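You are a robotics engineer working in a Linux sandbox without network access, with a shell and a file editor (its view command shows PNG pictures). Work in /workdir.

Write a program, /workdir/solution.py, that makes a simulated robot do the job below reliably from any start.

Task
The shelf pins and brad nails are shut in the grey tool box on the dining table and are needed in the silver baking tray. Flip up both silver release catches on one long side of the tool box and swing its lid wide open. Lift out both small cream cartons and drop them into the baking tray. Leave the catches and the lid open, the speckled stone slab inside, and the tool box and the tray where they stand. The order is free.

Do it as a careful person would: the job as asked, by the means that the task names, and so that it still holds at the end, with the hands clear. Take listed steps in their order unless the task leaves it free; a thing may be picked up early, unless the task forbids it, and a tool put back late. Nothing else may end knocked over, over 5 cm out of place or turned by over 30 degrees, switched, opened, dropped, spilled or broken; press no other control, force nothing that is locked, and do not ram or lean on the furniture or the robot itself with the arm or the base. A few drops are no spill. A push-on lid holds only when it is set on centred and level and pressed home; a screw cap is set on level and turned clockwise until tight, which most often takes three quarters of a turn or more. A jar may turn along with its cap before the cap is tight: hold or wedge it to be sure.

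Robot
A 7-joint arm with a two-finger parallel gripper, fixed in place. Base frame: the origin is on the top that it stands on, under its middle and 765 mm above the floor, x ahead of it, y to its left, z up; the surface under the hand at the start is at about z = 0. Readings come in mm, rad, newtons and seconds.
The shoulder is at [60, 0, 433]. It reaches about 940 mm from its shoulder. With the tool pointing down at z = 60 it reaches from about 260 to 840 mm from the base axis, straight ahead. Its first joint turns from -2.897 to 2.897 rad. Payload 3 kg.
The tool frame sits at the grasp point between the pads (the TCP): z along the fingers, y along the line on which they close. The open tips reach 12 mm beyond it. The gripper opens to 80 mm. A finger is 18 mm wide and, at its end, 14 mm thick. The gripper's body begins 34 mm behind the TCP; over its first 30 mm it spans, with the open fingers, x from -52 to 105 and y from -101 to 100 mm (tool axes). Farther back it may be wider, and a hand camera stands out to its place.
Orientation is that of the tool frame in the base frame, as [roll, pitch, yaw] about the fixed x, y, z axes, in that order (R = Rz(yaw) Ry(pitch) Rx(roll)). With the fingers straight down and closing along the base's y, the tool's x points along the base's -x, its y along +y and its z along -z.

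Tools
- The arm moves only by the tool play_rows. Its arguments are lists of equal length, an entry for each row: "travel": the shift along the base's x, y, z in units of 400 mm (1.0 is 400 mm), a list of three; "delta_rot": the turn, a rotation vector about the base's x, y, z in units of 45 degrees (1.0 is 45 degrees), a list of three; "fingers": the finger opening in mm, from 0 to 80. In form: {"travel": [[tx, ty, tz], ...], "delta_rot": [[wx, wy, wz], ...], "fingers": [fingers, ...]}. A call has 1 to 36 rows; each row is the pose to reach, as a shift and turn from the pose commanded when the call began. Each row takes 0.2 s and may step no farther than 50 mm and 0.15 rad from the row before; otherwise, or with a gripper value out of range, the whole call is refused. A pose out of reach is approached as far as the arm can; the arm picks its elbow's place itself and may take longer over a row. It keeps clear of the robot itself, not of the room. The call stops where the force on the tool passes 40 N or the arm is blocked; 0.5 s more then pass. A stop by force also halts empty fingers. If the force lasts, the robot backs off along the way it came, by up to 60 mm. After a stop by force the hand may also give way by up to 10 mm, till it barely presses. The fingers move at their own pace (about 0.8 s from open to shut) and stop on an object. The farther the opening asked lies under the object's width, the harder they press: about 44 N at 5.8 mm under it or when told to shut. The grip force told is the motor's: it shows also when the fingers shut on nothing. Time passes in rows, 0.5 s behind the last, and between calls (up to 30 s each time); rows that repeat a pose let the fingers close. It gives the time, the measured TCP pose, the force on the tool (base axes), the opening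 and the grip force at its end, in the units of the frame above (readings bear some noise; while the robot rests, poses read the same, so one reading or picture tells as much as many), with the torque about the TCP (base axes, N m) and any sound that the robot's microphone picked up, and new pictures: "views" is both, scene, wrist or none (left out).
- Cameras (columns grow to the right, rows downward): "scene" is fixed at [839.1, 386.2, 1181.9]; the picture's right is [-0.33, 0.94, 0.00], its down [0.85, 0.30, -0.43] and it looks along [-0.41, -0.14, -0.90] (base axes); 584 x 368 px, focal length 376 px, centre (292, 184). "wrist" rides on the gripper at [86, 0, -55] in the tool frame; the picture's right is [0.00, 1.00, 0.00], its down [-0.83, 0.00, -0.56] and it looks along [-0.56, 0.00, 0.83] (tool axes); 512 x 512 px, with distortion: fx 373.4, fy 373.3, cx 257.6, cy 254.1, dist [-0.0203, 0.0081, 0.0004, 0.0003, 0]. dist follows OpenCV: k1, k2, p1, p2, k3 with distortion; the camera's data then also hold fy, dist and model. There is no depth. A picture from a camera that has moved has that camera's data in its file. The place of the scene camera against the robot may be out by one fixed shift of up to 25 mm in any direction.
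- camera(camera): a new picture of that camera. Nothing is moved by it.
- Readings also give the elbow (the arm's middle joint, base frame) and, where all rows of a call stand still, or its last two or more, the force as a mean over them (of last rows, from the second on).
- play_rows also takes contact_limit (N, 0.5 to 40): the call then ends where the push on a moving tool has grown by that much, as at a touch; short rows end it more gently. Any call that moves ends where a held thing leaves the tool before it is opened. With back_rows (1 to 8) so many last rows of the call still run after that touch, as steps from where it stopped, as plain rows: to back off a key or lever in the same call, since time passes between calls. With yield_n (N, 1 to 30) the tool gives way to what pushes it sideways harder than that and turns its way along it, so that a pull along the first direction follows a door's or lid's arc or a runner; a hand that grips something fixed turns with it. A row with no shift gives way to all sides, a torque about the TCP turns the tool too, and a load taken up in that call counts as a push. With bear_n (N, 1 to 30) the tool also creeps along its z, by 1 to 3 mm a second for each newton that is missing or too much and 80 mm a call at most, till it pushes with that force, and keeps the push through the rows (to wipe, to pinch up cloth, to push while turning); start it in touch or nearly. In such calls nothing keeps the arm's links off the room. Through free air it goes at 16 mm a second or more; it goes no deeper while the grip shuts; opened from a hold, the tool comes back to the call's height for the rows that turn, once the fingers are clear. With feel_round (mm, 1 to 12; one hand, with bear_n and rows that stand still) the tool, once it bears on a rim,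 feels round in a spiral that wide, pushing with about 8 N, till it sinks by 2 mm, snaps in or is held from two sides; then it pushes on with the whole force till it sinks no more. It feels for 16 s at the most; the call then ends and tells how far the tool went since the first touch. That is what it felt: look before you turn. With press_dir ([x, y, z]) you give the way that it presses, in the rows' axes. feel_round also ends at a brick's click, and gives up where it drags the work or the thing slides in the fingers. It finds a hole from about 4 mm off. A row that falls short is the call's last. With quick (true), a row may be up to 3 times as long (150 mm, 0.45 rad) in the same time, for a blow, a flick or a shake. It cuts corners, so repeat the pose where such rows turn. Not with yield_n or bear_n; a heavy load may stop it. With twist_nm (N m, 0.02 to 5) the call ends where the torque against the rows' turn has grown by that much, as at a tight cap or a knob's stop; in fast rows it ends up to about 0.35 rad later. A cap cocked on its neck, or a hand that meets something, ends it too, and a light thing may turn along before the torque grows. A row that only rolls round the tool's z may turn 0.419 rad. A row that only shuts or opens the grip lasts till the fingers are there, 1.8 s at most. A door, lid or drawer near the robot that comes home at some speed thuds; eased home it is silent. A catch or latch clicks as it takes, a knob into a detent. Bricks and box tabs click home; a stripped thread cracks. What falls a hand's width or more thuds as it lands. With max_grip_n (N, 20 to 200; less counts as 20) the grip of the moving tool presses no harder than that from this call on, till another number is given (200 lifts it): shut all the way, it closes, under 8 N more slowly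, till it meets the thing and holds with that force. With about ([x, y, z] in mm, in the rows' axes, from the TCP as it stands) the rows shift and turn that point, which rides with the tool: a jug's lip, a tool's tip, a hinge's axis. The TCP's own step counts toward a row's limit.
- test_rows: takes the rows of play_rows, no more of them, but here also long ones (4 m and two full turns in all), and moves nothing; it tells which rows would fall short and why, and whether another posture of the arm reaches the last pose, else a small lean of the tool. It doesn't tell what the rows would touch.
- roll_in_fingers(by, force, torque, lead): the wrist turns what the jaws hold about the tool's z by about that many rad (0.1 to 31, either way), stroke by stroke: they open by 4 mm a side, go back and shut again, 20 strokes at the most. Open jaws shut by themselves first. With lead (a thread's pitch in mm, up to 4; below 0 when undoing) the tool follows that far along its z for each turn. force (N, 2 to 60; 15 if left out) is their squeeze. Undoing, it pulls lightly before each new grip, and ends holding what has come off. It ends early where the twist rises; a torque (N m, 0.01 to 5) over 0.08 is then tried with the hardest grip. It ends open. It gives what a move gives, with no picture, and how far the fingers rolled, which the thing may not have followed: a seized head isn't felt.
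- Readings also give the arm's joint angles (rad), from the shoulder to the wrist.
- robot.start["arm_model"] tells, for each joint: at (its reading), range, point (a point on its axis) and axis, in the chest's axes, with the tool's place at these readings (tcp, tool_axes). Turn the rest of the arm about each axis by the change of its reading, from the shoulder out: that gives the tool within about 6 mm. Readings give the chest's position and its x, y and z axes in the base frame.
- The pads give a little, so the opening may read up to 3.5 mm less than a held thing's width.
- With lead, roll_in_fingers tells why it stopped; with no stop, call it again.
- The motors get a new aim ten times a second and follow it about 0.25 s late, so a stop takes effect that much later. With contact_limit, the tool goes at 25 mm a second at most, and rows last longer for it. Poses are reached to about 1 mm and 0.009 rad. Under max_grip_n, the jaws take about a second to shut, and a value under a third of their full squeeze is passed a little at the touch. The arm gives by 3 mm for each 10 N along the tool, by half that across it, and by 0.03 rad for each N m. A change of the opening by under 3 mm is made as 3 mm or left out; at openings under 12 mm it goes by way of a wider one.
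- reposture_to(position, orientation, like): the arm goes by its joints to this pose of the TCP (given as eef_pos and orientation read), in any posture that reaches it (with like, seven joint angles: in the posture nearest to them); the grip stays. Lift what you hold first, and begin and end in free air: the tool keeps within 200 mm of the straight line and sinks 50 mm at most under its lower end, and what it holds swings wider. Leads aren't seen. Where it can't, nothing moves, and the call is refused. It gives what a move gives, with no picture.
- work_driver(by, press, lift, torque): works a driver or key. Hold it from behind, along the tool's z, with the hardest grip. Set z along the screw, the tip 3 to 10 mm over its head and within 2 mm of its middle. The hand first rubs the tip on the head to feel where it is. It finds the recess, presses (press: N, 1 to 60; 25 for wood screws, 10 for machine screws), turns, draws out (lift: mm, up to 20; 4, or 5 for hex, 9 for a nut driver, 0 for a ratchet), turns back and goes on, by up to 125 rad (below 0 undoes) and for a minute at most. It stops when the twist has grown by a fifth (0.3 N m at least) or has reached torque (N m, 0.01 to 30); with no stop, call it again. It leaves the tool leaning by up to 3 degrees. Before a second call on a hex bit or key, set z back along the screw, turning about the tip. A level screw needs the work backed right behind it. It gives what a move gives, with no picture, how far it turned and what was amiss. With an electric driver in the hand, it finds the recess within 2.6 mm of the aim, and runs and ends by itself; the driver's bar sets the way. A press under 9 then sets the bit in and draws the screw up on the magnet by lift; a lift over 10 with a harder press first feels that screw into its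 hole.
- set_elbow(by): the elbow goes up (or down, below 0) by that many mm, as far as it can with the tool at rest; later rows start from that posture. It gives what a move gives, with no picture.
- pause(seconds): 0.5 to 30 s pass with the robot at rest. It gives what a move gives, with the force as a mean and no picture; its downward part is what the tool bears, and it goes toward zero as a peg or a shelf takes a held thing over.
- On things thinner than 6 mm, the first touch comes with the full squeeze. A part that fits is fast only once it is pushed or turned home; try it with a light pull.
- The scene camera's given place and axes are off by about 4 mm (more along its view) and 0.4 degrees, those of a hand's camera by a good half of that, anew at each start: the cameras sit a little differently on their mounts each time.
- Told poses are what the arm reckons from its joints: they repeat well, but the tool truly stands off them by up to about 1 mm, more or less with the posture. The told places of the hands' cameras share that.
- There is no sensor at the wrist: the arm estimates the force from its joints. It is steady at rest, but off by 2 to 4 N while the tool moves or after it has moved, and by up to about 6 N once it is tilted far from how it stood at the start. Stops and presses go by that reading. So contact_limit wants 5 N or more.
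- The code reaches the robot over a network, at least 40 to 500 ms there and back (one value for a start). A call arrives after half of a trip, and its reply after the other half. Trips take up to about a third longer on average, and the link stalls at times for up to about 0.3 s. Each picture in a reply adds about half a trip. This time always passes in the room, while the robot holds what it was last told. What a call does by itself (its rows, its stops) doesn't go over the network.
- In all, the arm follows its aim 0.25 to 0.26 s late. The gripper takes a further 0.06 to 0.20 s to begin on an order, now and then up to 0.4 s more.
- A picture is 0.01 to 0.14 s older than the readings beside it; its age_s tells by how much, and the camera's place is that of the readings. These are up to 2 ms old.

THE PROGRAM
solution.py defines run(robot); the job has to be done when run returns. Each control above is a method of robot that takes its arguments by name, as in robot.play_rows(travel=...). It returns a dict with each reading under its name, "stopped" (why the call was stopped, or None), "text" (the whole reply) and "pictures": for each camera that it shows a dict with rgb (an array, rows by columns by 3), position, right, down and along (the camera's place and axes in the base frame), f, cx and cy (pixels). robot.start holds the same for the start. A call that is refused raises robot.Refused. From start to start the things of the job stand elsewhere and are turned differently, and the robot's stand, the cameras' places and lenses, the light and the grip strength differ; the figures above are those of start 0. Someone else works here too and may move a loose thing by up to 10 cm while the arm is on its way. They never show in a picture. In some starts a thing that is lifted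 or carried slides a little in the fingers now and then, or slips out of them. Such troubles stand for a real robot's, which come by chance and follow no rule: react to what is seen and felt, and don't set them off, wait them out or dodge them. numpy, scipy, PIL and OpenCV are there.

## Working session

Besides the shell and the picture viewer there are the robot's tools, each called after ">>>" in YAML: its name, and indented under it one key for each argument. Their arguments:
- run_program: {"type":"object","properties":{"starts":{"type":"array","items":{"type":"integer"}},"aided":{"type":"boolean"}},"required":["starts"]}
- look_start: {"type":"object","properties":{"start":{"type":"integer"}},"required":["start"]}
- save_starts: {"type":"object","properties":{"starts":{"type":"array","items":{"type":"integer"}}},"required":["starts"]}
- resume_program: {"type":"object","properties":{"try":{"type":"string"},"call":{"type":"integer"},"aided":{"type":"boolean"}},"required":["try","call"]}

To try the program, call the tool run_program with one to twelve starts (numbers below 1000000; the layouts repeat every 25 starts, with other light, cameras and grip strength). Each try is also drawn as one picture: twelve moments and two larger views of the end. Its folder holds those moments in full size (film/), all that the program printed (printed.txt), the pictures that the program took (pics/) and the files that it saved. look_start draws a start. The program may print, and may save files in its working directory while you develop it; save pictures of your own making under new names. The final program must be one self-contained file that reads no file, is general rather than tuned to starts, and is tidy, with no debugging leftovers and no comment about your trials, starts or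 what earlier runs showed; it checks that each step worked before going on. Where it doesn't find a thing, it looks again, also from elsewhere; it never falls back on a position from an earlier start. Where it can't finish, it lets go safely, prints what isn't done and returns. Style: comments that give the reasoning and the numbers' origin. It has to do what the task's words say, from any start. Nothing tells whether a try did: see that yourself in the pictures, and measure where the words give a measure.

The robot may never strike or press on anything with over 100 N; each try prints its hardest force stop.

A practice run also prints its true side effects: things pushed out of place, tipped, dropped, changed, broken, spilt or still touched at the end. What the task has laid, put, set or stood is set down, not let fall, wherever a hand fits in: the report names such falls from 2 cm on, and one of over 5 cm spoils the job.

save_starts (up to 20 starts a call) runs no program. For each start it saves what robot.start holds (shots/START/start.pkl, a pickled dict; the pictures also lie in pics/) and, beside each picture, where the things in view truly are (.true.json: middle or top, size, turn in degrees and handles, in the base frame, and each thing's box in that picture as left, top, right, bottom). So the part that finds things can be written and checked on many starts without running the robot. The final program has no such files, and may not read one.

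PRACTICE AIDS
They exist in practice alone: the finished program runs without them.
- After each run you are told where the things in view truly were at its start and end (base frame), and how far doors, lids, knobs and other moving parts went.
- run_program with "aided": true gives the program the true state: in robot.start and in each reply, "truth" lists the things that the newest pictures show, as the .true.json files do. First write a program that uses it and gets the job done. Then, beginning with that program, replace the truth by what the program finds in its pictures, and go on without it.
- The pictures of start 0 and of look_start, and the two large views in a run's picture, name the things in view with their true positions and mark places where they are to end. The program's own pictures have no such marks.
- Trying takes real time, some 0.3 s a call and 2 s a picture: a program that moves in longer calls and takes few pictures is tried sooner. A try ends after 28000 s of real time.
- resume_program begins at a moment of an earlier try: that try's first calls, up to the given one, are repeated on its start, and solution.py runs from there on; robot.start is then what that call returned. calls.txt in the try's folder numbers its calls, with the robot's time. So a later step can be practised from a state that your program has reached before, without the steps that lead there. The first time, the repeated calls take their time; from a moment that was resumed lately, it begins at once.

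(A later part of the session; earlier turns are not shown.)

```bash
    def _where(s):
        f = _sys._getframe(2); names = []
        while f:
            if isinstance(f.f_locals.get('self'), Job): names.append(f.f_code.co_name)
            f = f.f_back
        return '<'.join(names[:3])
    def play_rows(s, **k):
        w = s._where()
        if FAULT: k = FAULT(s, w, k) or k
        r = s._r.play_rows(**k); _LOG.append(('rows', w, r))
        short = 'out of reach' in r['text']
        if short or (r['stopped'] and k.get('contact_limit') != 5): print('  !', w, round(r['t']), r['eef_pos'], 'short' if short else r['stopped'][:50])
        return r
    def camera(s, **k):
        r = s._r.camera(**k); _LOG.append(('camera', s._where(), r)); return r
def _trace(name, show):
    f = getattr(Job, name)
    def g(self, *a, **k):
        r = f(self, *a, **k); _LOG.append(('note', name, dict(args=a, result=r, box=self.box, tray=self.tray, mount=self.arm.mount.copy(), placed=list(self.placed))))
        if show(r): print('  *', name, round(self.arm.reading['t']), r if isinstance(r, (bool, np.bool_)) else len(r) if isinstance(r, list) else '')
        return r
    setattr(Job, name, g)
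for _n in ('measure_box', 'measure_tray', 'swing_open', 'pick_up'): _trace(_n, lambda r: not r)
for _n in ('drag', 'cartons_on_table'): _trace(_n, lambda r: True)
for _n in ('best_spot', 'follow_box'): _trace(_n, lambda r: False)
def _plain(x):
    if isinstance(x, Frame): return ('Frame', x.values)
    if isinstance(x, View): return None
    if isinstance(x, dict): return {k: _plain(v) for k, v in x.items()}
    if isinstance(x, (list, tuple)): return [_plain(v) for v in x]
    return x
def run(robot):
    try: _run(_Spy(robot))
    finally: _pickle.dump([(a, b, _plain(c) if a == 'note' else c) for a, b, c in _LOG], open('log2.pkl', 'wb'))
EOF
cat main.py shim.py > ../solution.py; python -m py_compile ../solution.py; python -m pyflakes main.py 2>&1 | head; wc -l main.py
cat > t12.py <<'EOF'
from main import *
import pickle, json, time
from multiprocessing import Pool
def one(s):
    r=pickle.load(open(f'../shots/{s}/start.pkl','rb'))
    T={t['name']:t for c in ('scene','wrist') for t in json.load(open(f'../shots/{s}/pics/000_{c}.true.json'))['things']}
    out=f'{s:2d}'
    for model,n in ((LID,'tool box lid'),(TRAY,'baking tray')):
        out+=' |'
        for cam in ('scene','wrist'):
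            v=View(r['pictures'][cam])
            for sc,f in search(v,model,(300,0),900,6):
                if sc<0.42: continue
                g=fit([(v,model)],f,(5,3)); fl=v.patch(g,160,100,4)
                k=contrast(v,HANDLE,g) if model is LID else (np.nanmedian(fl)-v.white if np.isfinite(fl).mean()>0.5 else -9)
                if k>(0.08 if model is LID else -0.8): out+=f' {cam[0]}{sc:.2f} k{k:.2f} d{np.linalg.norm((g.origin-T[n]["centre"])[:2]):.0f};'
    return out
print('\n'.join(Pool(2).map(one,range(25))))
EOF
OMP_NUM_THREADS=1 python t12.py
```

```text
python3.13: No module named pyflakes
931 main.py
 0 | s0.77 k0.66 d20; w0.60 k0.46 d2; | s0.75 k-0.01 d22; s0.46 k-0.27 d669; w0.47 k-0.01 d6;
 1 | s0.62 k0.54 d8; s0.48 k0.09 d268; s0.46 k0.08 d396; w0.62 k0.48 d6; | s0.63 k-0.10 d4; s0.48 k-0.35 d666; w0.72 k-0.00 d2;
 2 | s0.71 k0.61 d9; w0.69 k0.44 d3; | s0.77 k-0.03 d4; w0.48 k-0.01 d6;
 3 | s0.63 k0.62 d23; s0.43 k0.08 d423; w0.71 k0.53 d5; | s0.79 k-0.00 d25; s0.44 k-0.39 d626;
 4 | s0.55 k0.57 d27; s0.43 k0.51 d501; w0.60 k0.42 d2; | s0.81 k-0.00 d32; s0.50 k-0.58 d622; s0.48 k-0.00 d131; w0.42 k-0.72 d761;
 5 | s0.72 k0.63 d16; w0.43 k0.37 d26; | s0.72 k-0.06 d20; s0.54 k-0.65 d667; w0.53 k-0.39 d809;
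 6 | s0.56 k0.57 d12; | s0.62 k-0.09 d13; s0.48 k-0.63 d521; w0.44 k-0.79 d755; w0.42 k-0.35 d837;
 7 | s0.62 k0.58 d11; s0.45 k0.19 d233; s0.42 k0.17 d86; w0.42 k0.10 d214; | s0.50 k-0.04 d13; s0.46 k-0.76 d603; w0.64 k-0.06 d8;
 8 | s0.65 k0.51 d13; w0.53 k0.39 d2; | s0.66 k-0.10 d16; s0.44 k-0.46 d542; w0.49 k-0.64 d912; w0.44 k-0.67 d527;
 9 | s0.59 k0.52 d28; | s0.68 k-0.07 d27; s0.55 k-0.71 d675; w0.54 k-0.49 d1047;
10 | s0.66 k0.56 d12; w0.73 k0.40 d3; | s0.76 k-0.03 d15;
11 | s0.60 k0.45 d8; s0.42 k0.13 d873; w0.46 k0.51 d26; w0.43 k0.28 d311; | s0.78 k0.01 d13; s0.45 k-0.06 d368; w0.55 k-0.41 d839; w0.46 k-0.57 d1032; w0.44 k-0.14 d519;
12 | s0.55 k0.47 d18; | s0.71 k-0.02 d12; w0.63 k-0.28 d842; w0.52 k-0.58 d977;
13 | s0.57 k0.55 d20; w0.43 k0.15 d1; | s0.62 k-0.01 d26; s0.47 k-0.65 d602; w0.71 k-0.05 d7;
14 | s0.71 k0.58 d17; w0.59 k0.58 d8; | s0.78 k-0.01 d17; w0.68 k-0.06 d11;
15 | s0.66 k0.58 d19; w0.43 k0.38 d5; | s0.58 k-0.06 d6; s0.49 k-0.72 d561; w0.55 k-0.42 d931;
16 | s0.74 k0.55 d19; w0.75 k0.40 d4; | s0.74 k0.01 d21; s0.47 k-0.60 d614; w0.64 k-0.79 d966;
17 | s0.68 k0.50 d11; s0.43 k0.25 d98; | s0.69 k-0.03 d10; s0.56 k-0.39 d688; s0.48 k-0.32 d597; w0.48 k-0.53 d927;
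18 | s0.73 k0.56 d19; w0.49 k0.42 d2; | s0.73 k-0.00 d19; s0.50 k-0.44 d629; w0.49 k-0.63 d792;
19 | s0.59 k0.43 d12; w0.48 k0.38 d14; | s0.71 k0.01 d15; w0.44 k-0.00 d12;
20 | s0.59 k0.43 d14; | s0.78 k0.11 d20; s0.49 k-0.44 d683; s0.45 k0.11 d121; w0.51 k-0.65 d815;
21 | s0.52 k0.43 d15; w0.50 k0.48 d4; | s0.75 k0.02 d16; s0.43 k0.02 d101; w0.78 k-0.03 d5; w0.44 k-0.14 d108;
22 | s0.63 k0.55 d24; w0.48 k0.22 d424; w0.45 k0.27 d3; | s0.70 k-0.04 d24; w0.72 k-0.06 d8;
23 | s0.76 k0.59 d21; | s0.80 k0.00 d22; s0.46 k-0.74 d619; w0.49 k-0.37 d892;
24 | s0.60 k0.52 d13; w0.58 k0.57 d8; | s0.55 k0.01 d12; s0.54 k-0.53 d704; w0.51 k-0.00 d2;
```

```bash
cd /workdir && wc -l dev/main.py dev/shim.py && sed -n 1,330p dev/main.py
```

```text
  931 dev/main.py
   43 dev/shim.py
  974 total
"""Open the grey tool box and move its two cartons into the baking tray.

Things are found by fitting their known outlines to the edges in the pictures.
The catches and the lid are pinched from the sides and led round their hinges.
Each carton is gripped across its width, carried low and set down in the tray.
After each step the fingers' gap or a picture has to show that it worked.

Lengths are in mm; angles are in rad unless a comment says degrees. The sizes of
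the things and of the hand were measured in pictures and by touch.
"""

from collections import namedtuple
from itertools import product

import cv2
import numpy as np
from scipy.optimize import least_squares
from scipy.spatial.transform import Rotation

UP = np.array([0.0, 0.0, 1.0])


class Unfinished(Exception):
    """The job cannot go on; the message tells why."""


def wrap(angle):
    return (angle + np.pi) % (2 * np.pi) - np.pi


class Frame:
    """The place of a thing. Its own axes are called u, v and z."""

    def __init__(self, x, y, z=0.0, yaw=0.0, pitch=0.0, roll=0.0):
        self.values = np.array([x, y, z, yaw, pitch, roll], float)
        self.origin, self.yaw = self.values[:3], yaw
        self.axes = Rotation.from_euler("ZYX", [yaw, pitch, roll]).as_matrix()

    def at(self, points):
        return self.origin + np.asarray(points, float) @ self.axes.T

    def local(self, points):
        return (points - self.origin) @ self.axes

    def facing(self, direction):
        """The frame, turned by half a turn if its u axis points against the direction."""
        return Frame(*self.origin, self.yaw + np.pi * (self.axes[:, 0] @ direction < 0))


# ------------------------------------------------------------------ pictures

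class View:
    """A picture together with the geometry of the camera that took it."""

    def __init__(self, picture, mount=(0.0,) * 6):
        # On a log scale an edge is as strong in dim light as in bright light.
        # The 20 grey levels added keep the grain in black areas small.
        grey = picture["rgb"].astype(np.float32).mean(axis=2)
        self.shade = np.log(cv2.GaussianBlur(grey, (0, 0), 0.7) + 20)
        self.white = np.percentile(self.shade, 97)
        self.origin = np.array(picture["position"], float)
        self.axes = np.array([picture[key] for key in ("right", "down", "along")], float).T
        self.focal = np.array([picture["f"], picture.get("fy", picture["f"])])
        self.centre = np.array([picture["cx"], picture["cy"]]) - 0.5  # as an array index
        self.distortion = picture.get("dist", np.zeros(5))
        self.mount = np.array(mount)  # how far the camera is shifted and turned on its mount

    def project(self, points):
        """Pixels of points in the base frame, by OpenCV's lens model."""
        p = (points - self.origin) @ self.axes
        p = p - self.mount[:3] - np.cross(self.mount[3:], p)
        xy = (p[..., :2] / np.maximum(p[..., 2:], 1.0)).clip(-2, 2)
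        k1, k2, p1, p2, k3 = self.distortion
        r2 = (xy ** 2).sum(axis=-1, keepdims=True)
        scale = 1 + r2 * (k1 + r2 * (k2 + r2 * k3)) + 2 * (xy @ [p2, p1])[..., None]
        return (xy * scale + r2 * [p2, p1]) * self.focal + self.centre

    def patch(self, frame, half_u, half_v, z=0.0):
        """The shade on a rectangle of a thing, seen square on at 1 mm a pixel."""
        u, v = np.meshgrid(np.arange(-half_u, half_u), np.arange(-half_v, half_v))
        return sample(self.shade, self.project(frame.at(np.dstack([u, v, np.full(u.shape, z)]))))


def sample(image, pixels):
    """The image's values at an array of pixels, NaN outside it."""
    flat = pixels.reshape(-1, pixels.shape[-2], 2).astype(np.float32)
    return cv2.remap(image, flat, None, cv2.INTER_LINEAR, borderValue=np.nan).reshape(pixels.shape[:-1])


# An outline is an array with a row for each short piece of edge: start, end, sign.
# The sign is 1 if the right side is the brighter one, -1 if the left, 0 if either may be.

def line(start, end, sign=0, piece=25.0):
    points = np.linspace(start, end, 1 + max(1, round(np.linalg.norm(np.subtract(end, start)) / piece)))
    return np.c_[points[:-1], points[1:], np.full(len(points) - 1, sign)]


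def rectangle(half_u, half_v, z, v=0.0, sign=0, corner=3.0, piece=25.0):
    """A level rectangle without its corners; sign 1 means brighter outside."""
    a, b = half_u - corner, half_v - corner
    sides = [(half_u, -b, half_u, b), (a, half_v, -a, half_v),
             (-half_u, b, -half_u, -b), (-a, -half_v, a, -half_v)]
    return np.vstack([line((u0, v + v0, z), (u1, v + v1, z), sign, piece) for u0, v0, u1, v1 in sides])


def search(view, outline, centre, reach, cell, z=0.0, count=3, faint=0.04):
    """The best few (score, frame) for a level outline that is the same after half a turn.

    The picture is laid flat at each height of the outline and correlated with it at
    every yaw. Edges count by direction, not by contrast, once they are clearly more
    than faint (shade per cell). A score of 1 means that every edge is there.
    """
    radius = int(np.linalg.norm(outline[:, :2], axis=1).max() / cell) + 4
    half = cv2.getOptimalDFTSize(int(reach / cell) + radius)
    ticks = np.arange(-half, half) * cell
    x, y = np.meshgrid(centre[0] + ticks, centre[1] + ticks)

    layers = []
    for height, signed in {(row[2], row[6] != 0) for row in outline}:
        pixels = view.project(np.dstack([x, y, np.full(x.shape, z + height)]))
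        pixels_per_cell = cell * view.focal[0] / abs(view.origin[2] - z - height)
        smooth = cv2.GaussianBlur(view.shade, (0, 0), 0.4 * np.clip(pixels_per_cell, 1, 8))
        slope_y, slope_x = np.gradient(sample(smooth, pixels))
        edges = np.nan_to_num(slope_x + 1j * slope_y)
        edges /= np.hypot(np.abs(edges), faint)
        edges = edges if signed else edges ** 2  # squaring makes opposite slopes alike
        edges = cv2.GaussianBlur(np.dstack([edges.real, edges.imag]), (0, 0), 0.8) @ np.array([1, 1j])
        pieces = outline[(outline[:, 2] == height) & ((outline[:, 6] != 0) == signed)]
        layers.append((np.fft.fft2(edges), pieces, signed))

    yaws = np.radians(np.arange(-90, 90, 4))
    scores = []
    for yaw in yaws:
        spectrum = 0
        for edges, pieces, signed in layers:
            start, end = ((pieces[:, k] + 1j * pieces[:, k + 1]) * np.exp(1j * yaw) / cell for k in (0, 3))
            normal = -1j * (end - start) / np.abs(end - start)
            points = np.linspace(start, end, 9)[1::2].round()
            template = np.zeros(x.shape, complex)
            np.add.at(template, (points.imag.astype(int), points.real.astype(int)),
                      (normal * pieces[:, 6] if signed else normal ** 2) / len(points))
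            spectrum = spectrum + edges * np.fft.fft2(template).conj()
        scores.append(np.fft.ifft2(spectrum).real / len(outline))

    best, best_yaw = np.max(scores, axis=0), yaws[np.argmax(scores, axis=0)]
    best[np.maximum(np.abs(x - centre[0]), np.abs(y - centre[1])) > reach] = -1
    found = []
    for _ in range(count):
        peak = np.unravel_index(best.argmax(), best.shape)
        found.append((best[peak], Frame(x[peak], y[peak], z, best_yaw[peak])))
        best[np.hypot(x - x[peak], y - y[peak]) < 0.4 * radius * cell] = -1
    return found


Match = namedtuple("Match", "pixel normal offset strength seen")


def match_edges(view, outline, frame, span):
    """For each piece of the outline, the likeliest edge up to span pixels beside it."""
    along = view.project(frame.at(np.linspace(outline[:, :3], outline[:, 3:6], 7, axis=1)))
    normal = (along[:, -1] - along[:, 0])[:, ::-1] * [-1, 1]
    normal /= np.linalg.norm(normal, axis=1, keepdims=True) + 1e-9
    offsets = np.arange(-span - 1, span + 1.1, 0.5)
    profile = sample(view.shade, along[:, None] + offsets[:, None, None] * normal[:, None, None]).mean(axis=2)
    seen = np.isfinite(profile).all(axis=1)
    slope = np.nan_to_num(profile[:, 2:] - profile[:, :-2])
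    slope = np.where(outline[:, 6:] == 0, np.abs(slope), slope * outline[:, 6:])
    before, here, after, offsets = slope[:, :-2], slope[:, 1:-1], slope[:, 2:], offsets[2:-2]
    # Among clear edges (0.15 a pixel and more) the nearest wins, not the strongest.
    worth = np.minimum(here, 0.15) * (1 - 0.6 * (offsets / span) ** 2) * (here > before) * (here >= after)
    pick = np.arange(len(outline)), worth.argmax(axis=1)
    parabola = (after - before) / np.maximum(2 * here - before - after, 1e-6)
    offset = offsets[pick[1]] + 0.25 * parabola[pick].clip(-1, 1)
    return Match(along[:, 3] + offset[:, None] * normal, normal, offset, here[pick] * (worth[pick] > 0) * seen, seen)


def support(view, outline, frame, within=1.5):
    """The share of the outline in view that lies within so many pixels of an edge."""
    match = match_edges(view, outline, frame, 3)
    above_grain = np.clip(match.strength / 0.012 - 0.5, 0, 1)
    close = np.clip(2 - np.abs(match.offset) / within, 0, 1)
    return (above_grain * close).sum() / max(match.seen.sum(), 0.6 * len(outline))


def contrast(view, outline, frame):
    """The usual strength of the edges under an outline; grain alone gives 0.02."""
    return np.median(match_edges(view, outline, frame, 4).strength)


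def fit(sights, frame, spans, loose=False, calibrate=False):
    """Move the frame until each (view, outline) agrees with its picture.

    The edges are looked for anew in each of the ever narrower spans. A loose thing
    may also rise, sink and tilt. To calibrate is to fit the views' common mount too.
    """
    # What each value may change by at the cost of one pixel's miss; 0 holds it fixed.
    # The hand camera's mount is said to be off by about 2 mm and 0.2 degrees.
    slack = np.array([1e3, 1e3, 20 * loose, 1e3, 0.1 * loose, 0.1 * loose]
                     + [1.5 * calibrate] * 3 + [0.004 * calibrate] * 3)
    free = slack > 0
    first = np.r_[frame.values, sights[0][0].mount]

    def apply(change):
        values = first.copy()
        values[free] += change
        for view, _ in sights:
            view.mount = values[6:]
        return Frame(*values[:6])

    def misses(change, matches):
        moved = apply(change)
        parts = [change / slack[free]]
        for (view, outline), match in zip(sights, matches):
            miss = view.project(moved.at((outline[:, :3] + outline[:, 3:6]) / 2)) - match.pixel
            parts.append((miss * match.normal).sum(axis=1) * np.minimum(match.strength / 0.05, 1))
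        return np.concatenate(parts)

    change = np.zeros(free.sum())
    for span in spans:
        matches = [match_edges(view, outline, apply(change), span) for view, outline in sights]
        change = least_squares(misses, change, args=(matches,), loss="cauchy", f_scale=span / 4,
                               x_scale="jac", max_nfev=20).x
    return apply(change)


# ---------------------------------------------------------------- the things

# The tool box's frame lies on the table under its middle: u points to the side with
# the catches and v runs along its length. The body is 200 x 400 x 125.
HANDLE = rectangle(9.5, 79.5, 215, sign=1, piece=12)
LID = np.vstack([rectangle(99.5, 199, 178), HANDLE])
LID_FROM_TOP = np.vstack([LID, rectangle(60, 39.5, 181.5, v=-140), rectangle(60, 39.5, 181.5, v=140)])
LIP = np.vstack([line((104, -35, 136), (114, -35, 136), -1, 4),
                 line((118.5, -30, 135), (118.5, 30, 135), -1, 12),
                 line((114, 35, 136), (104, 35, 136), -1, 4)])
LID_FROM_FRONT = np.vstack(
    [LIP, line((99.5, -150, 178), (99.5, 150, 178), -1), line((-99.5, -60, 178), (-99.5, 60, 178))]
    + [line((100.5, v, 125), (100.5, v + 35, 125), -1, 12) for v in (-80, 45)]  # lower edge beside the lip
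    + [line((60, v, 181.5), (60, v + 56, 181.5)) for v in (-160, 104)]  # the raised panels' fronts
    + [line((55, v, 181.5), (-40, v, 181.5)) for v in (-100.5, 100.5)])  # and their inner sides
CATCH_V = (-112, 112)
OPEN_CATCH = np.vstack([line((120, -18, 80), (144, -18, 77), piece=8),
                        line((151, -16, 80), (151, 16, 80), piece=8),
                        line((144, 18, 77), (120, 18, 80), piece=8)])
WALL_TOP, BOX_FLOOR, SLAB_TOP = 125, 4, 24

# Parts that swing, as (u, z) in the box's frame and in degrees. The pads bear on
# "grip" when the TCP stands at "tcp"; the lean keeps the hand's body off the lid. Each
# is let go 3 degrees short of its stop, so that it is never pressed against that.
Hinged = namedtuple("Hinged", "pivot grip tcp lean width opening force angle")
CATCH_SWING = Hinged((104, 91), (114, 135), (118, 140), lean=20, width=40, opening=62, force=20, angle=-97)
LID_SWING = Hinged((-102, 125), (112, 134), (116, 138), lean=28, width=70, opening=80, force=30, angle=102)

# The tray is 390 x 270 x 18; its bright floor ends at a dark wall.
TRAY = np.vstack([rectangle(193, 133, 18, corner=20), rectangle(180, 120, 6, corner=15, sign=-1)])
TRAY_HALF, TRAY_RIM, TRAY_FLOOR = np.array([195, 135]), 18, 4

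# A carton's frame lies in the middle of its upper face, u along its length.
Carton = namedtuple("Carton", "frame size")
CARTON_SIZES = ((100, 65, 60), (100, 60, 65))  # upright, and fallen on its side
CARTON_COUNT = 2


def carton_points(carton, spread=0.5, z=0.0):
    """Nine points of a level cut through the carton; a spread of 0.5 reaches its corners."""
    grid = np.array(list(product((-spread, 0, spread), (-spread, 0, spread), (0,))))
    return carton.frame.at(grid * carton.size + z * UP)


def print_share(view, carton):
    """How much of the upper face is covered by thin dark strokes; the lettering covers 0.1 or more."""
    face = np.nan_to_num(view.patch(carton.frame, carton.size[0] / 2 - 6, carton.size[1] / 2 - 6))
    return np.mean(cv2.morphologyEx(face, cv2.MORPH_BLACKHAT, np.ones((11, 11))) > 0.2)


def rate_carton(view, carton):
    """From 0 to 2: one point for crisp edges and one for a plain margin inside them."""
    half_u, half_v = carton.size[0] / 2, carton.size[1] / 2
    face = view.patch(carton.frame, half_u, half_v)
    # Cream card is among the brightest things in view, even in the hand's shadow.
    if np.isnan(face).mean() > 0.4 or np.nanpercentile(face, 70) < view.white - 0.5:
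        return 0.0
    margin = rectangle(half_u - 3, half_v - 3, 0, corner=0, piece=2)[:, :3]
    margin = sample(view.shade, view.project(carton.frame.at(margin)))
    steps = np.abs(margin - np.roll(margin, 2))
    edges = support(view, rectangle(half_u, half_v, 0, piece=16), carton.frame, within=0.7)
    return edges + np.mean(steps[np.isfinite(steps)] < 0.06)


def refit_carton(view, carton, spans):
    face = rectangle(carton.size[0] / 2, carton.size[1] / 2, 0, piece=16)
    return carton._replace(frame=fit([(view, face)], carton.frame, spans, loose=True))


def overlap(carton, other):
    inner = other.frame.local(carton_points(carton, 0.35))
    return (np.abs(inner[:, :2]) < np.array(other.size[:2]) / 2).all(axis=1).any()


def find_cartons(view, centre, reach, floors):
    """The cartons that lie near centre on a floor of one of the given heights, best first."""
    rated = []
    for size, floor in product(CARTON_SIZES, floors):
        face, top = rectangle(size[0] / 2, size[1] / 2, 0), floor + size[2]
        for _, guess in search(view, face, centre, reach, 2.5, z=top, count=5, faint=0.015):
            carton = refit_carton(view, Carton(guess, size), (5, 3))
            if abs(carton.frame.origin[2] - top) < 20:
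                # Bare rectangles also arise between other things' edges; print speaks for a carton.
                rated.append((rate_carton(view, carton) + 0.15 * (print_share(view, carton) > 0.04), carton))
    cartons = []
    for rating, carton in sorted(rated, key=lambda entry: -entry[0]):
        if rating > 1.85 and not any(overlap(carton, other) for other in cartons):
            cartons.append(carton)
    return cartons


# ------------------------------------------------------------------- the arm

# The hand never rolls. Its heading is the way from the fingers to the hand camera;
# with a positive lean the fingers point that way too and the camera's side rises.
Pose = namedtuple("Pose", "position heading lean")

SHOULDER = np.array([60.0, 0.0, 433.0])
UPPER_ARM, FOREARM = 326.6, 392.8  # stretched straight they make 719
HIGH = 400  # at this TCP height the hand passes over the open lid (335) and over bottles

# Points on the hand's lower surface (tool frame): body, bracket at the back, camera.
HAND = np.array(
    [(x, y, z) for x, z in ((-32, -90), (-32, -60), (-26, -34), (0, -34), (26, -34), (32, -60), (32, -90))
     for y in np.linspace(-101, 101, 9)]
```

```bash
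cd /workdir && sed -n 330,640p dev/main.py
```

```text
     for y in np.linspace(-101, 101, 9)]
    + list(product((-52,), (-50, 0, 50), (-46, -60, -75, -100)))
    + [(x, y, z) for x, z in ((45, -50), (70, -50), (95, -50), (108, -64), (108, -90)) for y in (-30, 0, 30)])

Block = namedtuple("Block", "frame low high")


def tool_axes(pose):
    c, s = np.cos(pose.heading), np.sin(pose.heading)
    x = np.array([c * np.cos(pose.lean), s * np.cos(pose.lean), np.sin(pose.lean)])
    z = np.array([c * np.sin(pose.lean), s * np.sin(pose.lean), -np.cos(pose.lean)])
    return np.c_[x, np.cross(z, x), z]


def raised(pose, by):
    return pose._replace(position=pose.position + by * UP)


def at_least(pose, z):
    return raised(pose, max(0.0, z - pose.position[2]))


def polar(pose):
    """Radius and bearing from the first joint's axis, height, the last joint's twist, lean."""
    x, y = (pose.position - SHOULDER)[:2]
    bearing = np.arctan2(y, x)
    # The twist is counted from the middle of the last joint's range, 135 degrees
    # from the camera facing outward, so that no turn leads across its stops.
    twist = wrap(pose.heading - bearing + 0.75 * np.pi)
    return np.array([np.hypot(x, y), bearing, pose.position[2], twist, pose.lean])


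def from_polar(radius, bearing, z, twist, lean):
    position = np.array([SHOULDER[0] + radius * np.cos(bearing), radius * np.sin(bearing), z])
    return Pose(position, twist + bearing - 0.75 * np.pi, lean)


def path(poses, step):
    """Rows through the poses. They curve round the robot's base and keep under 0.15 rad each."""
    rows = []
    for a, b in zip(map(polar, poses), map(polar, poses[1:])):
        radius, bearing, z, twist, lean = b - a
        length = np.linalg.norm([radius, max(a[0], b[0]) * bearing, z])
        count = max(1, int(np.ceil(max(length / step, np.hypot(bearing + twist, lean) / 0.13))))
        rows += [from_polar(*row) for row in np.linspace(a, b, count + 1)[1:]]
    return rows


def wrist(pose):
    """The wrist joint: 207 behind the TCP and 88 aside from the tool's axis, toward the shoulder."""
    along = tool_axes(pose)[:, 2]
    behind = pose.position - 207 * along
    aside = np.cross(along, np.cross(SHOULDER - behind, along))
    return behind + 88 * aside / np.linalg.norm(aside)


def stretch(pose):
    return np.linalg.norm(wrist(pose) - SHOULDER)


def reachable(pose):
    """The elbow is short of straight and the last joint (2.9 rad each way) short of its stops."""
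    return stretch(pose) < 705 and abs(polar(pose)[3]) < 2.6


def turn_between(a, b):
    _, bearing, _, twist, _ = polar(b) - polar(a)
    return abs(bearing + twist)


def distance(points, block):
    local = block.frame.local(points)
    return np.linalg.norm(local - local.clip(block.low, block.high), axis=1)


def clearance(pose, blocks, opening=80):
    """How near the fingers, hand, wrist and forearm come to any of the blocks."""
    # A finger is 18 wide and 14 thick at its tip, and thickens upward.
    fingers = [(x, side * (opening / 2 + thick), z) for x in (-9, 9) for side in (-1, 1)
               for thick, z in ((0, 12), (14, 12), (18, -10), (25, -30))]
    hand = pose.position + np.vstack([HAND, fingers, (0, 0, -130), (0, 0, -220)]) @ tool_axes(pose).T
    # The elbow is taken to stand upright over the line from the shoulder to the wrist.
    joint, span = wrist(pose), stretch(pose)
    out = (joint - SHOULDER) / span
    left = np.cross(UP, out) / np.hypot(*out[:2])
    foot = (UPPER_ARM ** 2 - FOREARM ** 2 + span ** 2) / (2 * span)
    elbow = SHOULDER + foot * out + np.sqrt(max(UPPER_ARM ** 2 - foot ** 2, 0)) * np.cross(out, left)
    forearm = np.linspace(joint, (joint + elbow) / 2, 4)
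    # Wrist and forearm are balls; the forearm's lower half bulges to the left.
    points = np.vstack([hand, forearm, forearm[:3] + 85 * left])
    radii = np.r_[np.zeros(len(hand) - 2), [52] * 2, [60] * 4, [48] * 3]
    return min((distance(points, block) - radii).min() for block in blocks)


def carton_block(carton):
    length, width, height = carton.size
    return Block(carton.frame, (-length / 2, -width / 2, -height), (length / 2, width / 2, 0))


class Arm:
    """Moves by absolute poses; keeps the commanded pose that the rows are counted from."""

    def __init__(self, robot):
        self.robot = robot
        self.reading = robot.start
        self.opening = 80.0
        self.mount = np.zeros(6)
        self.take_measured_pose()

    def take_measured_pose(self):
        self.axes = Rotation.from_euler("xyz", self.reading["orientation"]).as_matrix()
        x = self.axes[:, 0]
        self.pose = Pose(np.array(self.reading["eef_pos"], float), np.arctan2(x[1], x[0]), np.arcsin(x[2]))

    def move(self, *poses, step=40, opening=None, rest=0, **options):
        """Go through the poses, then rest for so many rows. False if the move ended early."""
        if opening is not None:
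            self.opening = opening
        rows = path([self.pose, *poses], step)
        rows += (rows[-1:] or [self.pose]) * rest
        for first in range(0, len(rows), 24):  # 24 rows turn by less than half a turn
            part = rows[first:first + 24]
            turns = Rotation.from_matrix([tool_axes(row) @ self.axes.T for row in part])
            self.reading = self.robot.play_rows(
                travel=[((row.position - self.pose.position) / 400).tolist() for row in part],
                delta_rot=(turns.as_rotvec() / (np.pi / 4)).tolist(),
                fingers=[self.opening] * len(part), **options)
            if self.reading["stopped"] or "out of reach" in self.reading["text"]:
                self.take_measured_pose()
                return False
            self.pose, self.axes = part[-1], tool_axes(part[-1])
        return True

    def feel(self, *poses, limit=8):
        """Move slowly and stop at a touch; the force reading is off by up to 4 N on the move."""
        return self.move(*poses, step=10, contact_limit=limit)

    def grip(self, force, width):
        self.move(opening=0, max_grip_n=force, rest=6)
        return self.holds(width)

    def holds(self, width):
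        """The pads give by up to 3.5 mm; a thing that sits askew reads wider."""
        return self.opening == 0 and abs(self.reading["finger_gap"] - width) < 7

    def release(self, opening=80):
        self.move(opening=opening, rest=4)

    def look(self, camera="wrist"):
        picture = self.robot.camera(camera=camera)["pictures"][camera]
        return View(picture, self.mount) if camera == "wrist" else View(picture)


# ------------------------------------------------------------------- the job

TRIES = 3
PICK_LEAN = np.radians(22)  # lifts the hand camera over the box's wall and turns it down at the carton
GRIP_DEPTH = 9  # TCP under a carton's top: the whole pad bears, and the hand stays clear of the walls
CARRY_Z = 215  # a carton hangs 51 under the TCP, so it passes 39 over the box's wall

Grasp = namedtuple("Grasp", "worth room pose carton")


def shortfall(have, want):
    return np.maximum(0, want - have) ** 2


class Job:
    def __init__(self, robot):
        self.arm = Arm(robot)
        self.start_views = [View(picture) for picture in robot.start["pictures"].values()]
        self.box = self.tray = None
        self.shut_catches = list(CATCH_V)
        self.lid_open = False
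        self.placed = []  # the cartons that are in the tray
        self.lost = None  # where a carton was last known to be, if it has gone astray

    def do(self):
        self.find_box()
        self.open_catches()
        self.open_lid()
        self.find_tray()
        self.move_cartons()
        self.check_lid()
        if not self.lid_open:
            raise Unfinished("the lid has not stayed open")

    def left_undone(self):
        steps = [f"open {len(self.shut_catches)} of the catches"] * bool(self.shut_catches)
        steps += ["open the lid"] * (not self.lid_open)
        missing = CARTON_COUNT - len(self.placed)
        return steps + [f"put {missing} of the cartons into the tray"] * (missing > 0)

    def let_go(self):
        """Lower what is held until it rests on something, open the hand and lift it clear."""
        arm = self.arm
        if arm.opening == 0 and arm.reading["finger_gap"] > 10:
            arm.feel(raised(arm.pose, 40 - arm.pose.position[2]), limit=6)
        arm.release()
        arm.move(at_least(arm.pose, HIGH))

    # -------------------------------------------------------- getting about

    def outward(self, u, v, z, lean):
        """At (u, v, z) of the box with the camera on the catches' side, fingers toward the box."""
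        return Pose(self.box.at((u, v, z)), self.box.yaw, -np.radians(lean))

    def over_box(self, z, v=0, lean=PICK_LEAN):
        """Over the box with the camera on the hinge's side, looking straight in."""
        return Pose(self.box.at((30, v, z)), self.box.yaw + np.pi, lean)

    def box_blocks(self, inside=False):
        """The open box as obstacles. From inside its walls count as endlessly thick."""
        lid = Frame(*self.box.at((-102, 0, WALL_TOP)), self.box.yaw, pitch=np.radians(-105))
        blocks = [Block(lid, (0, -200, 0), (205, 200, 55)), Block(lid, (90, -80, 55), (115, 80, 95))]
        if inside:
            walls = [(95, -900, 900, 900), (-900, -900, -95, 900), (-900, 195, 900, 900), (-900, -900, 900, -195)]
        else:
            walls = [(-100, -200, 100, 200), (100, -135, 155, 135)]  # the body and the open catches
        return blocks + [Block(self.box, (u0, v0, 0), (u1, v1, WALL_TOP)) for u0, v0, u1, v1 in walls]

    def in_box(self, point):
        return (np.abs(self.box.local(point)[:2]) < (100, 200)).all()

    def in_tray(self, carton):
        return (np.abs(self.tray.local(carton_points(carton))[:, :2]) < TRAY_HALF - 5).all()

    def travel(self, pose, *low_ways, **options):
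        """Go to the pose by the first of the low ways that clears the open box, or else high up."""
        arm = self.arm
        for way in low_ways:
            if all(clearance(row, self.box_blocks()) > 15 for row in path([arm.pose, *way, pose], 25)):
                return arm.move(*way, pose, **options)
        return arm.move(at_least(arm.pose, HIGH), at_least(pose, HIGH), pose, **options)

    def look_down_at(self, point, z):
        """A picture from straight above the point, taken with the least turn of the hand."""
        poses = []
        for heading in np.radians(np.arange(0, 360, 15)):
            # At a lean of 28 degrees the camera stands 50 beside the TCP and looks nearly straight down.
            position = np.array([point[0] - 50 * np.cos(heading), point[1] - 50 * np.sin(heading), z])
            pose = Pose(position, heading, np.radians(28))
            poses.append(pose if clearance(pose, self.box_blocks()) > 30 else at_least(pose, HIGH))
        pose = min(poses, key=lambda p: turn_between(self.arm.pose, p) + shortfall(-stretch(p), -680) / 100
                   + 10 * (not reachable(p)))
        self.travel(pose, rest=1, opening=80)
        return self.arm.look()

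    # ----------------------------------------------- finding box and tray

    def surveys(self):
        """Pictures of the table: those at hand first, then new ones from all round the robot."""
        yield self.start_views + [self.arm.look("scene")]
        for bearing in np.radians([0, 50, 100, -50, -100]):
            self.travel(from_polar(380, bearing, 540, -np.pi / 4, np.radians(10)), rest=1)
            yield [self.arm.look("scene"), self.arm.look()]

    def guesses(self, outline, plausible):
        """Rough places for the outline, the best of each survey first and none twice."""
        tried = []
        for views in self.surveys():
            found = [(score, fit([(view, outline)], frame, (5, 3)), view) for view in views
                     for score, frame in search(view, outline, (300, 0), 900, 6)]
            for score, frame, view in sorted(found, key=lambda entry: -entry[0]):
                radius, bearing = polar(Pose(frame.origin, 0, 0))[:2]
                ahead = 200 < radius < 950 and abs(bearing) < 2
                new = all(np.linalg.norm(frame.origin - old.origin) > 60 for old in tried)
                # Clutter alone scores about 0.4.
                if score > 0.45 and ahead and new and plausible(view, frame):
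                    tried.append(frame)
                    yield frame

    def find_box(self):
        # The handle is black on grey, so its edges are strong even in the far scene camera.
        for guess in self.guesses(LID, lambda view, frame: contrast(view, HANDLE, frame) > 0.12):
            # The lid looks the same from both sides; try the side away from the robot first.
            away = guess.origin - SHOULDER
            if self.measure_box(guess.facing(away)) or self.measure_box(guess.facing(-away)):
                return
        raise Unfinished("the tool box was not found")

    def measure_box(self, guess):
        """Fit the shut lid from above and from the front; False unless its lip is on that side.

        The hand turns by half a turn between the two pictures, so the error of the
        camera's mount changes sign and can be fitted too. That leaves about 1 mm.
        """
        arm, self.box = self.arm, guess
        self.travel(self.over_box(480, lean=np.radians(28)), rest=1, opening=80)
        top = arm.look()
        _, lid = search(top, LID, guess.origin, 150, 4, count=1)[0]
        lid = fit([(top, LID_FROM_TOP)], lid.facing(guess.axes[:, 0]), (12, 7, 4))
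        if support(top, LID, lid) < 0.7 or contrast(top, HANDLE, lid) < 0.12:
            return False
        self.box = lid
        front = self.look_at_front()
        self.box = fit([(top, LID_FROM_TOP), (front, LID_FROM_FRONT)], lid, (24, 14, 7, 4, 3), calibrate=True)
        if not self.front_fits(front):
            return False
        arm.mount = front.mount
        return True

    def look_at_front(self):
        self.arm.move(self.outward(150, 0, 330, 0), rest=1, opening=80)
        return self.arm.look()

    def front_fits(self, view):
        return support(view, LID_FROM_FRONT, self.box) > 0.7 and contrast(view, LIP, self.box) > 0.12

    def follow_box(self):
        """A picture of the shut box's front, by which its place is brought up to date."""
```

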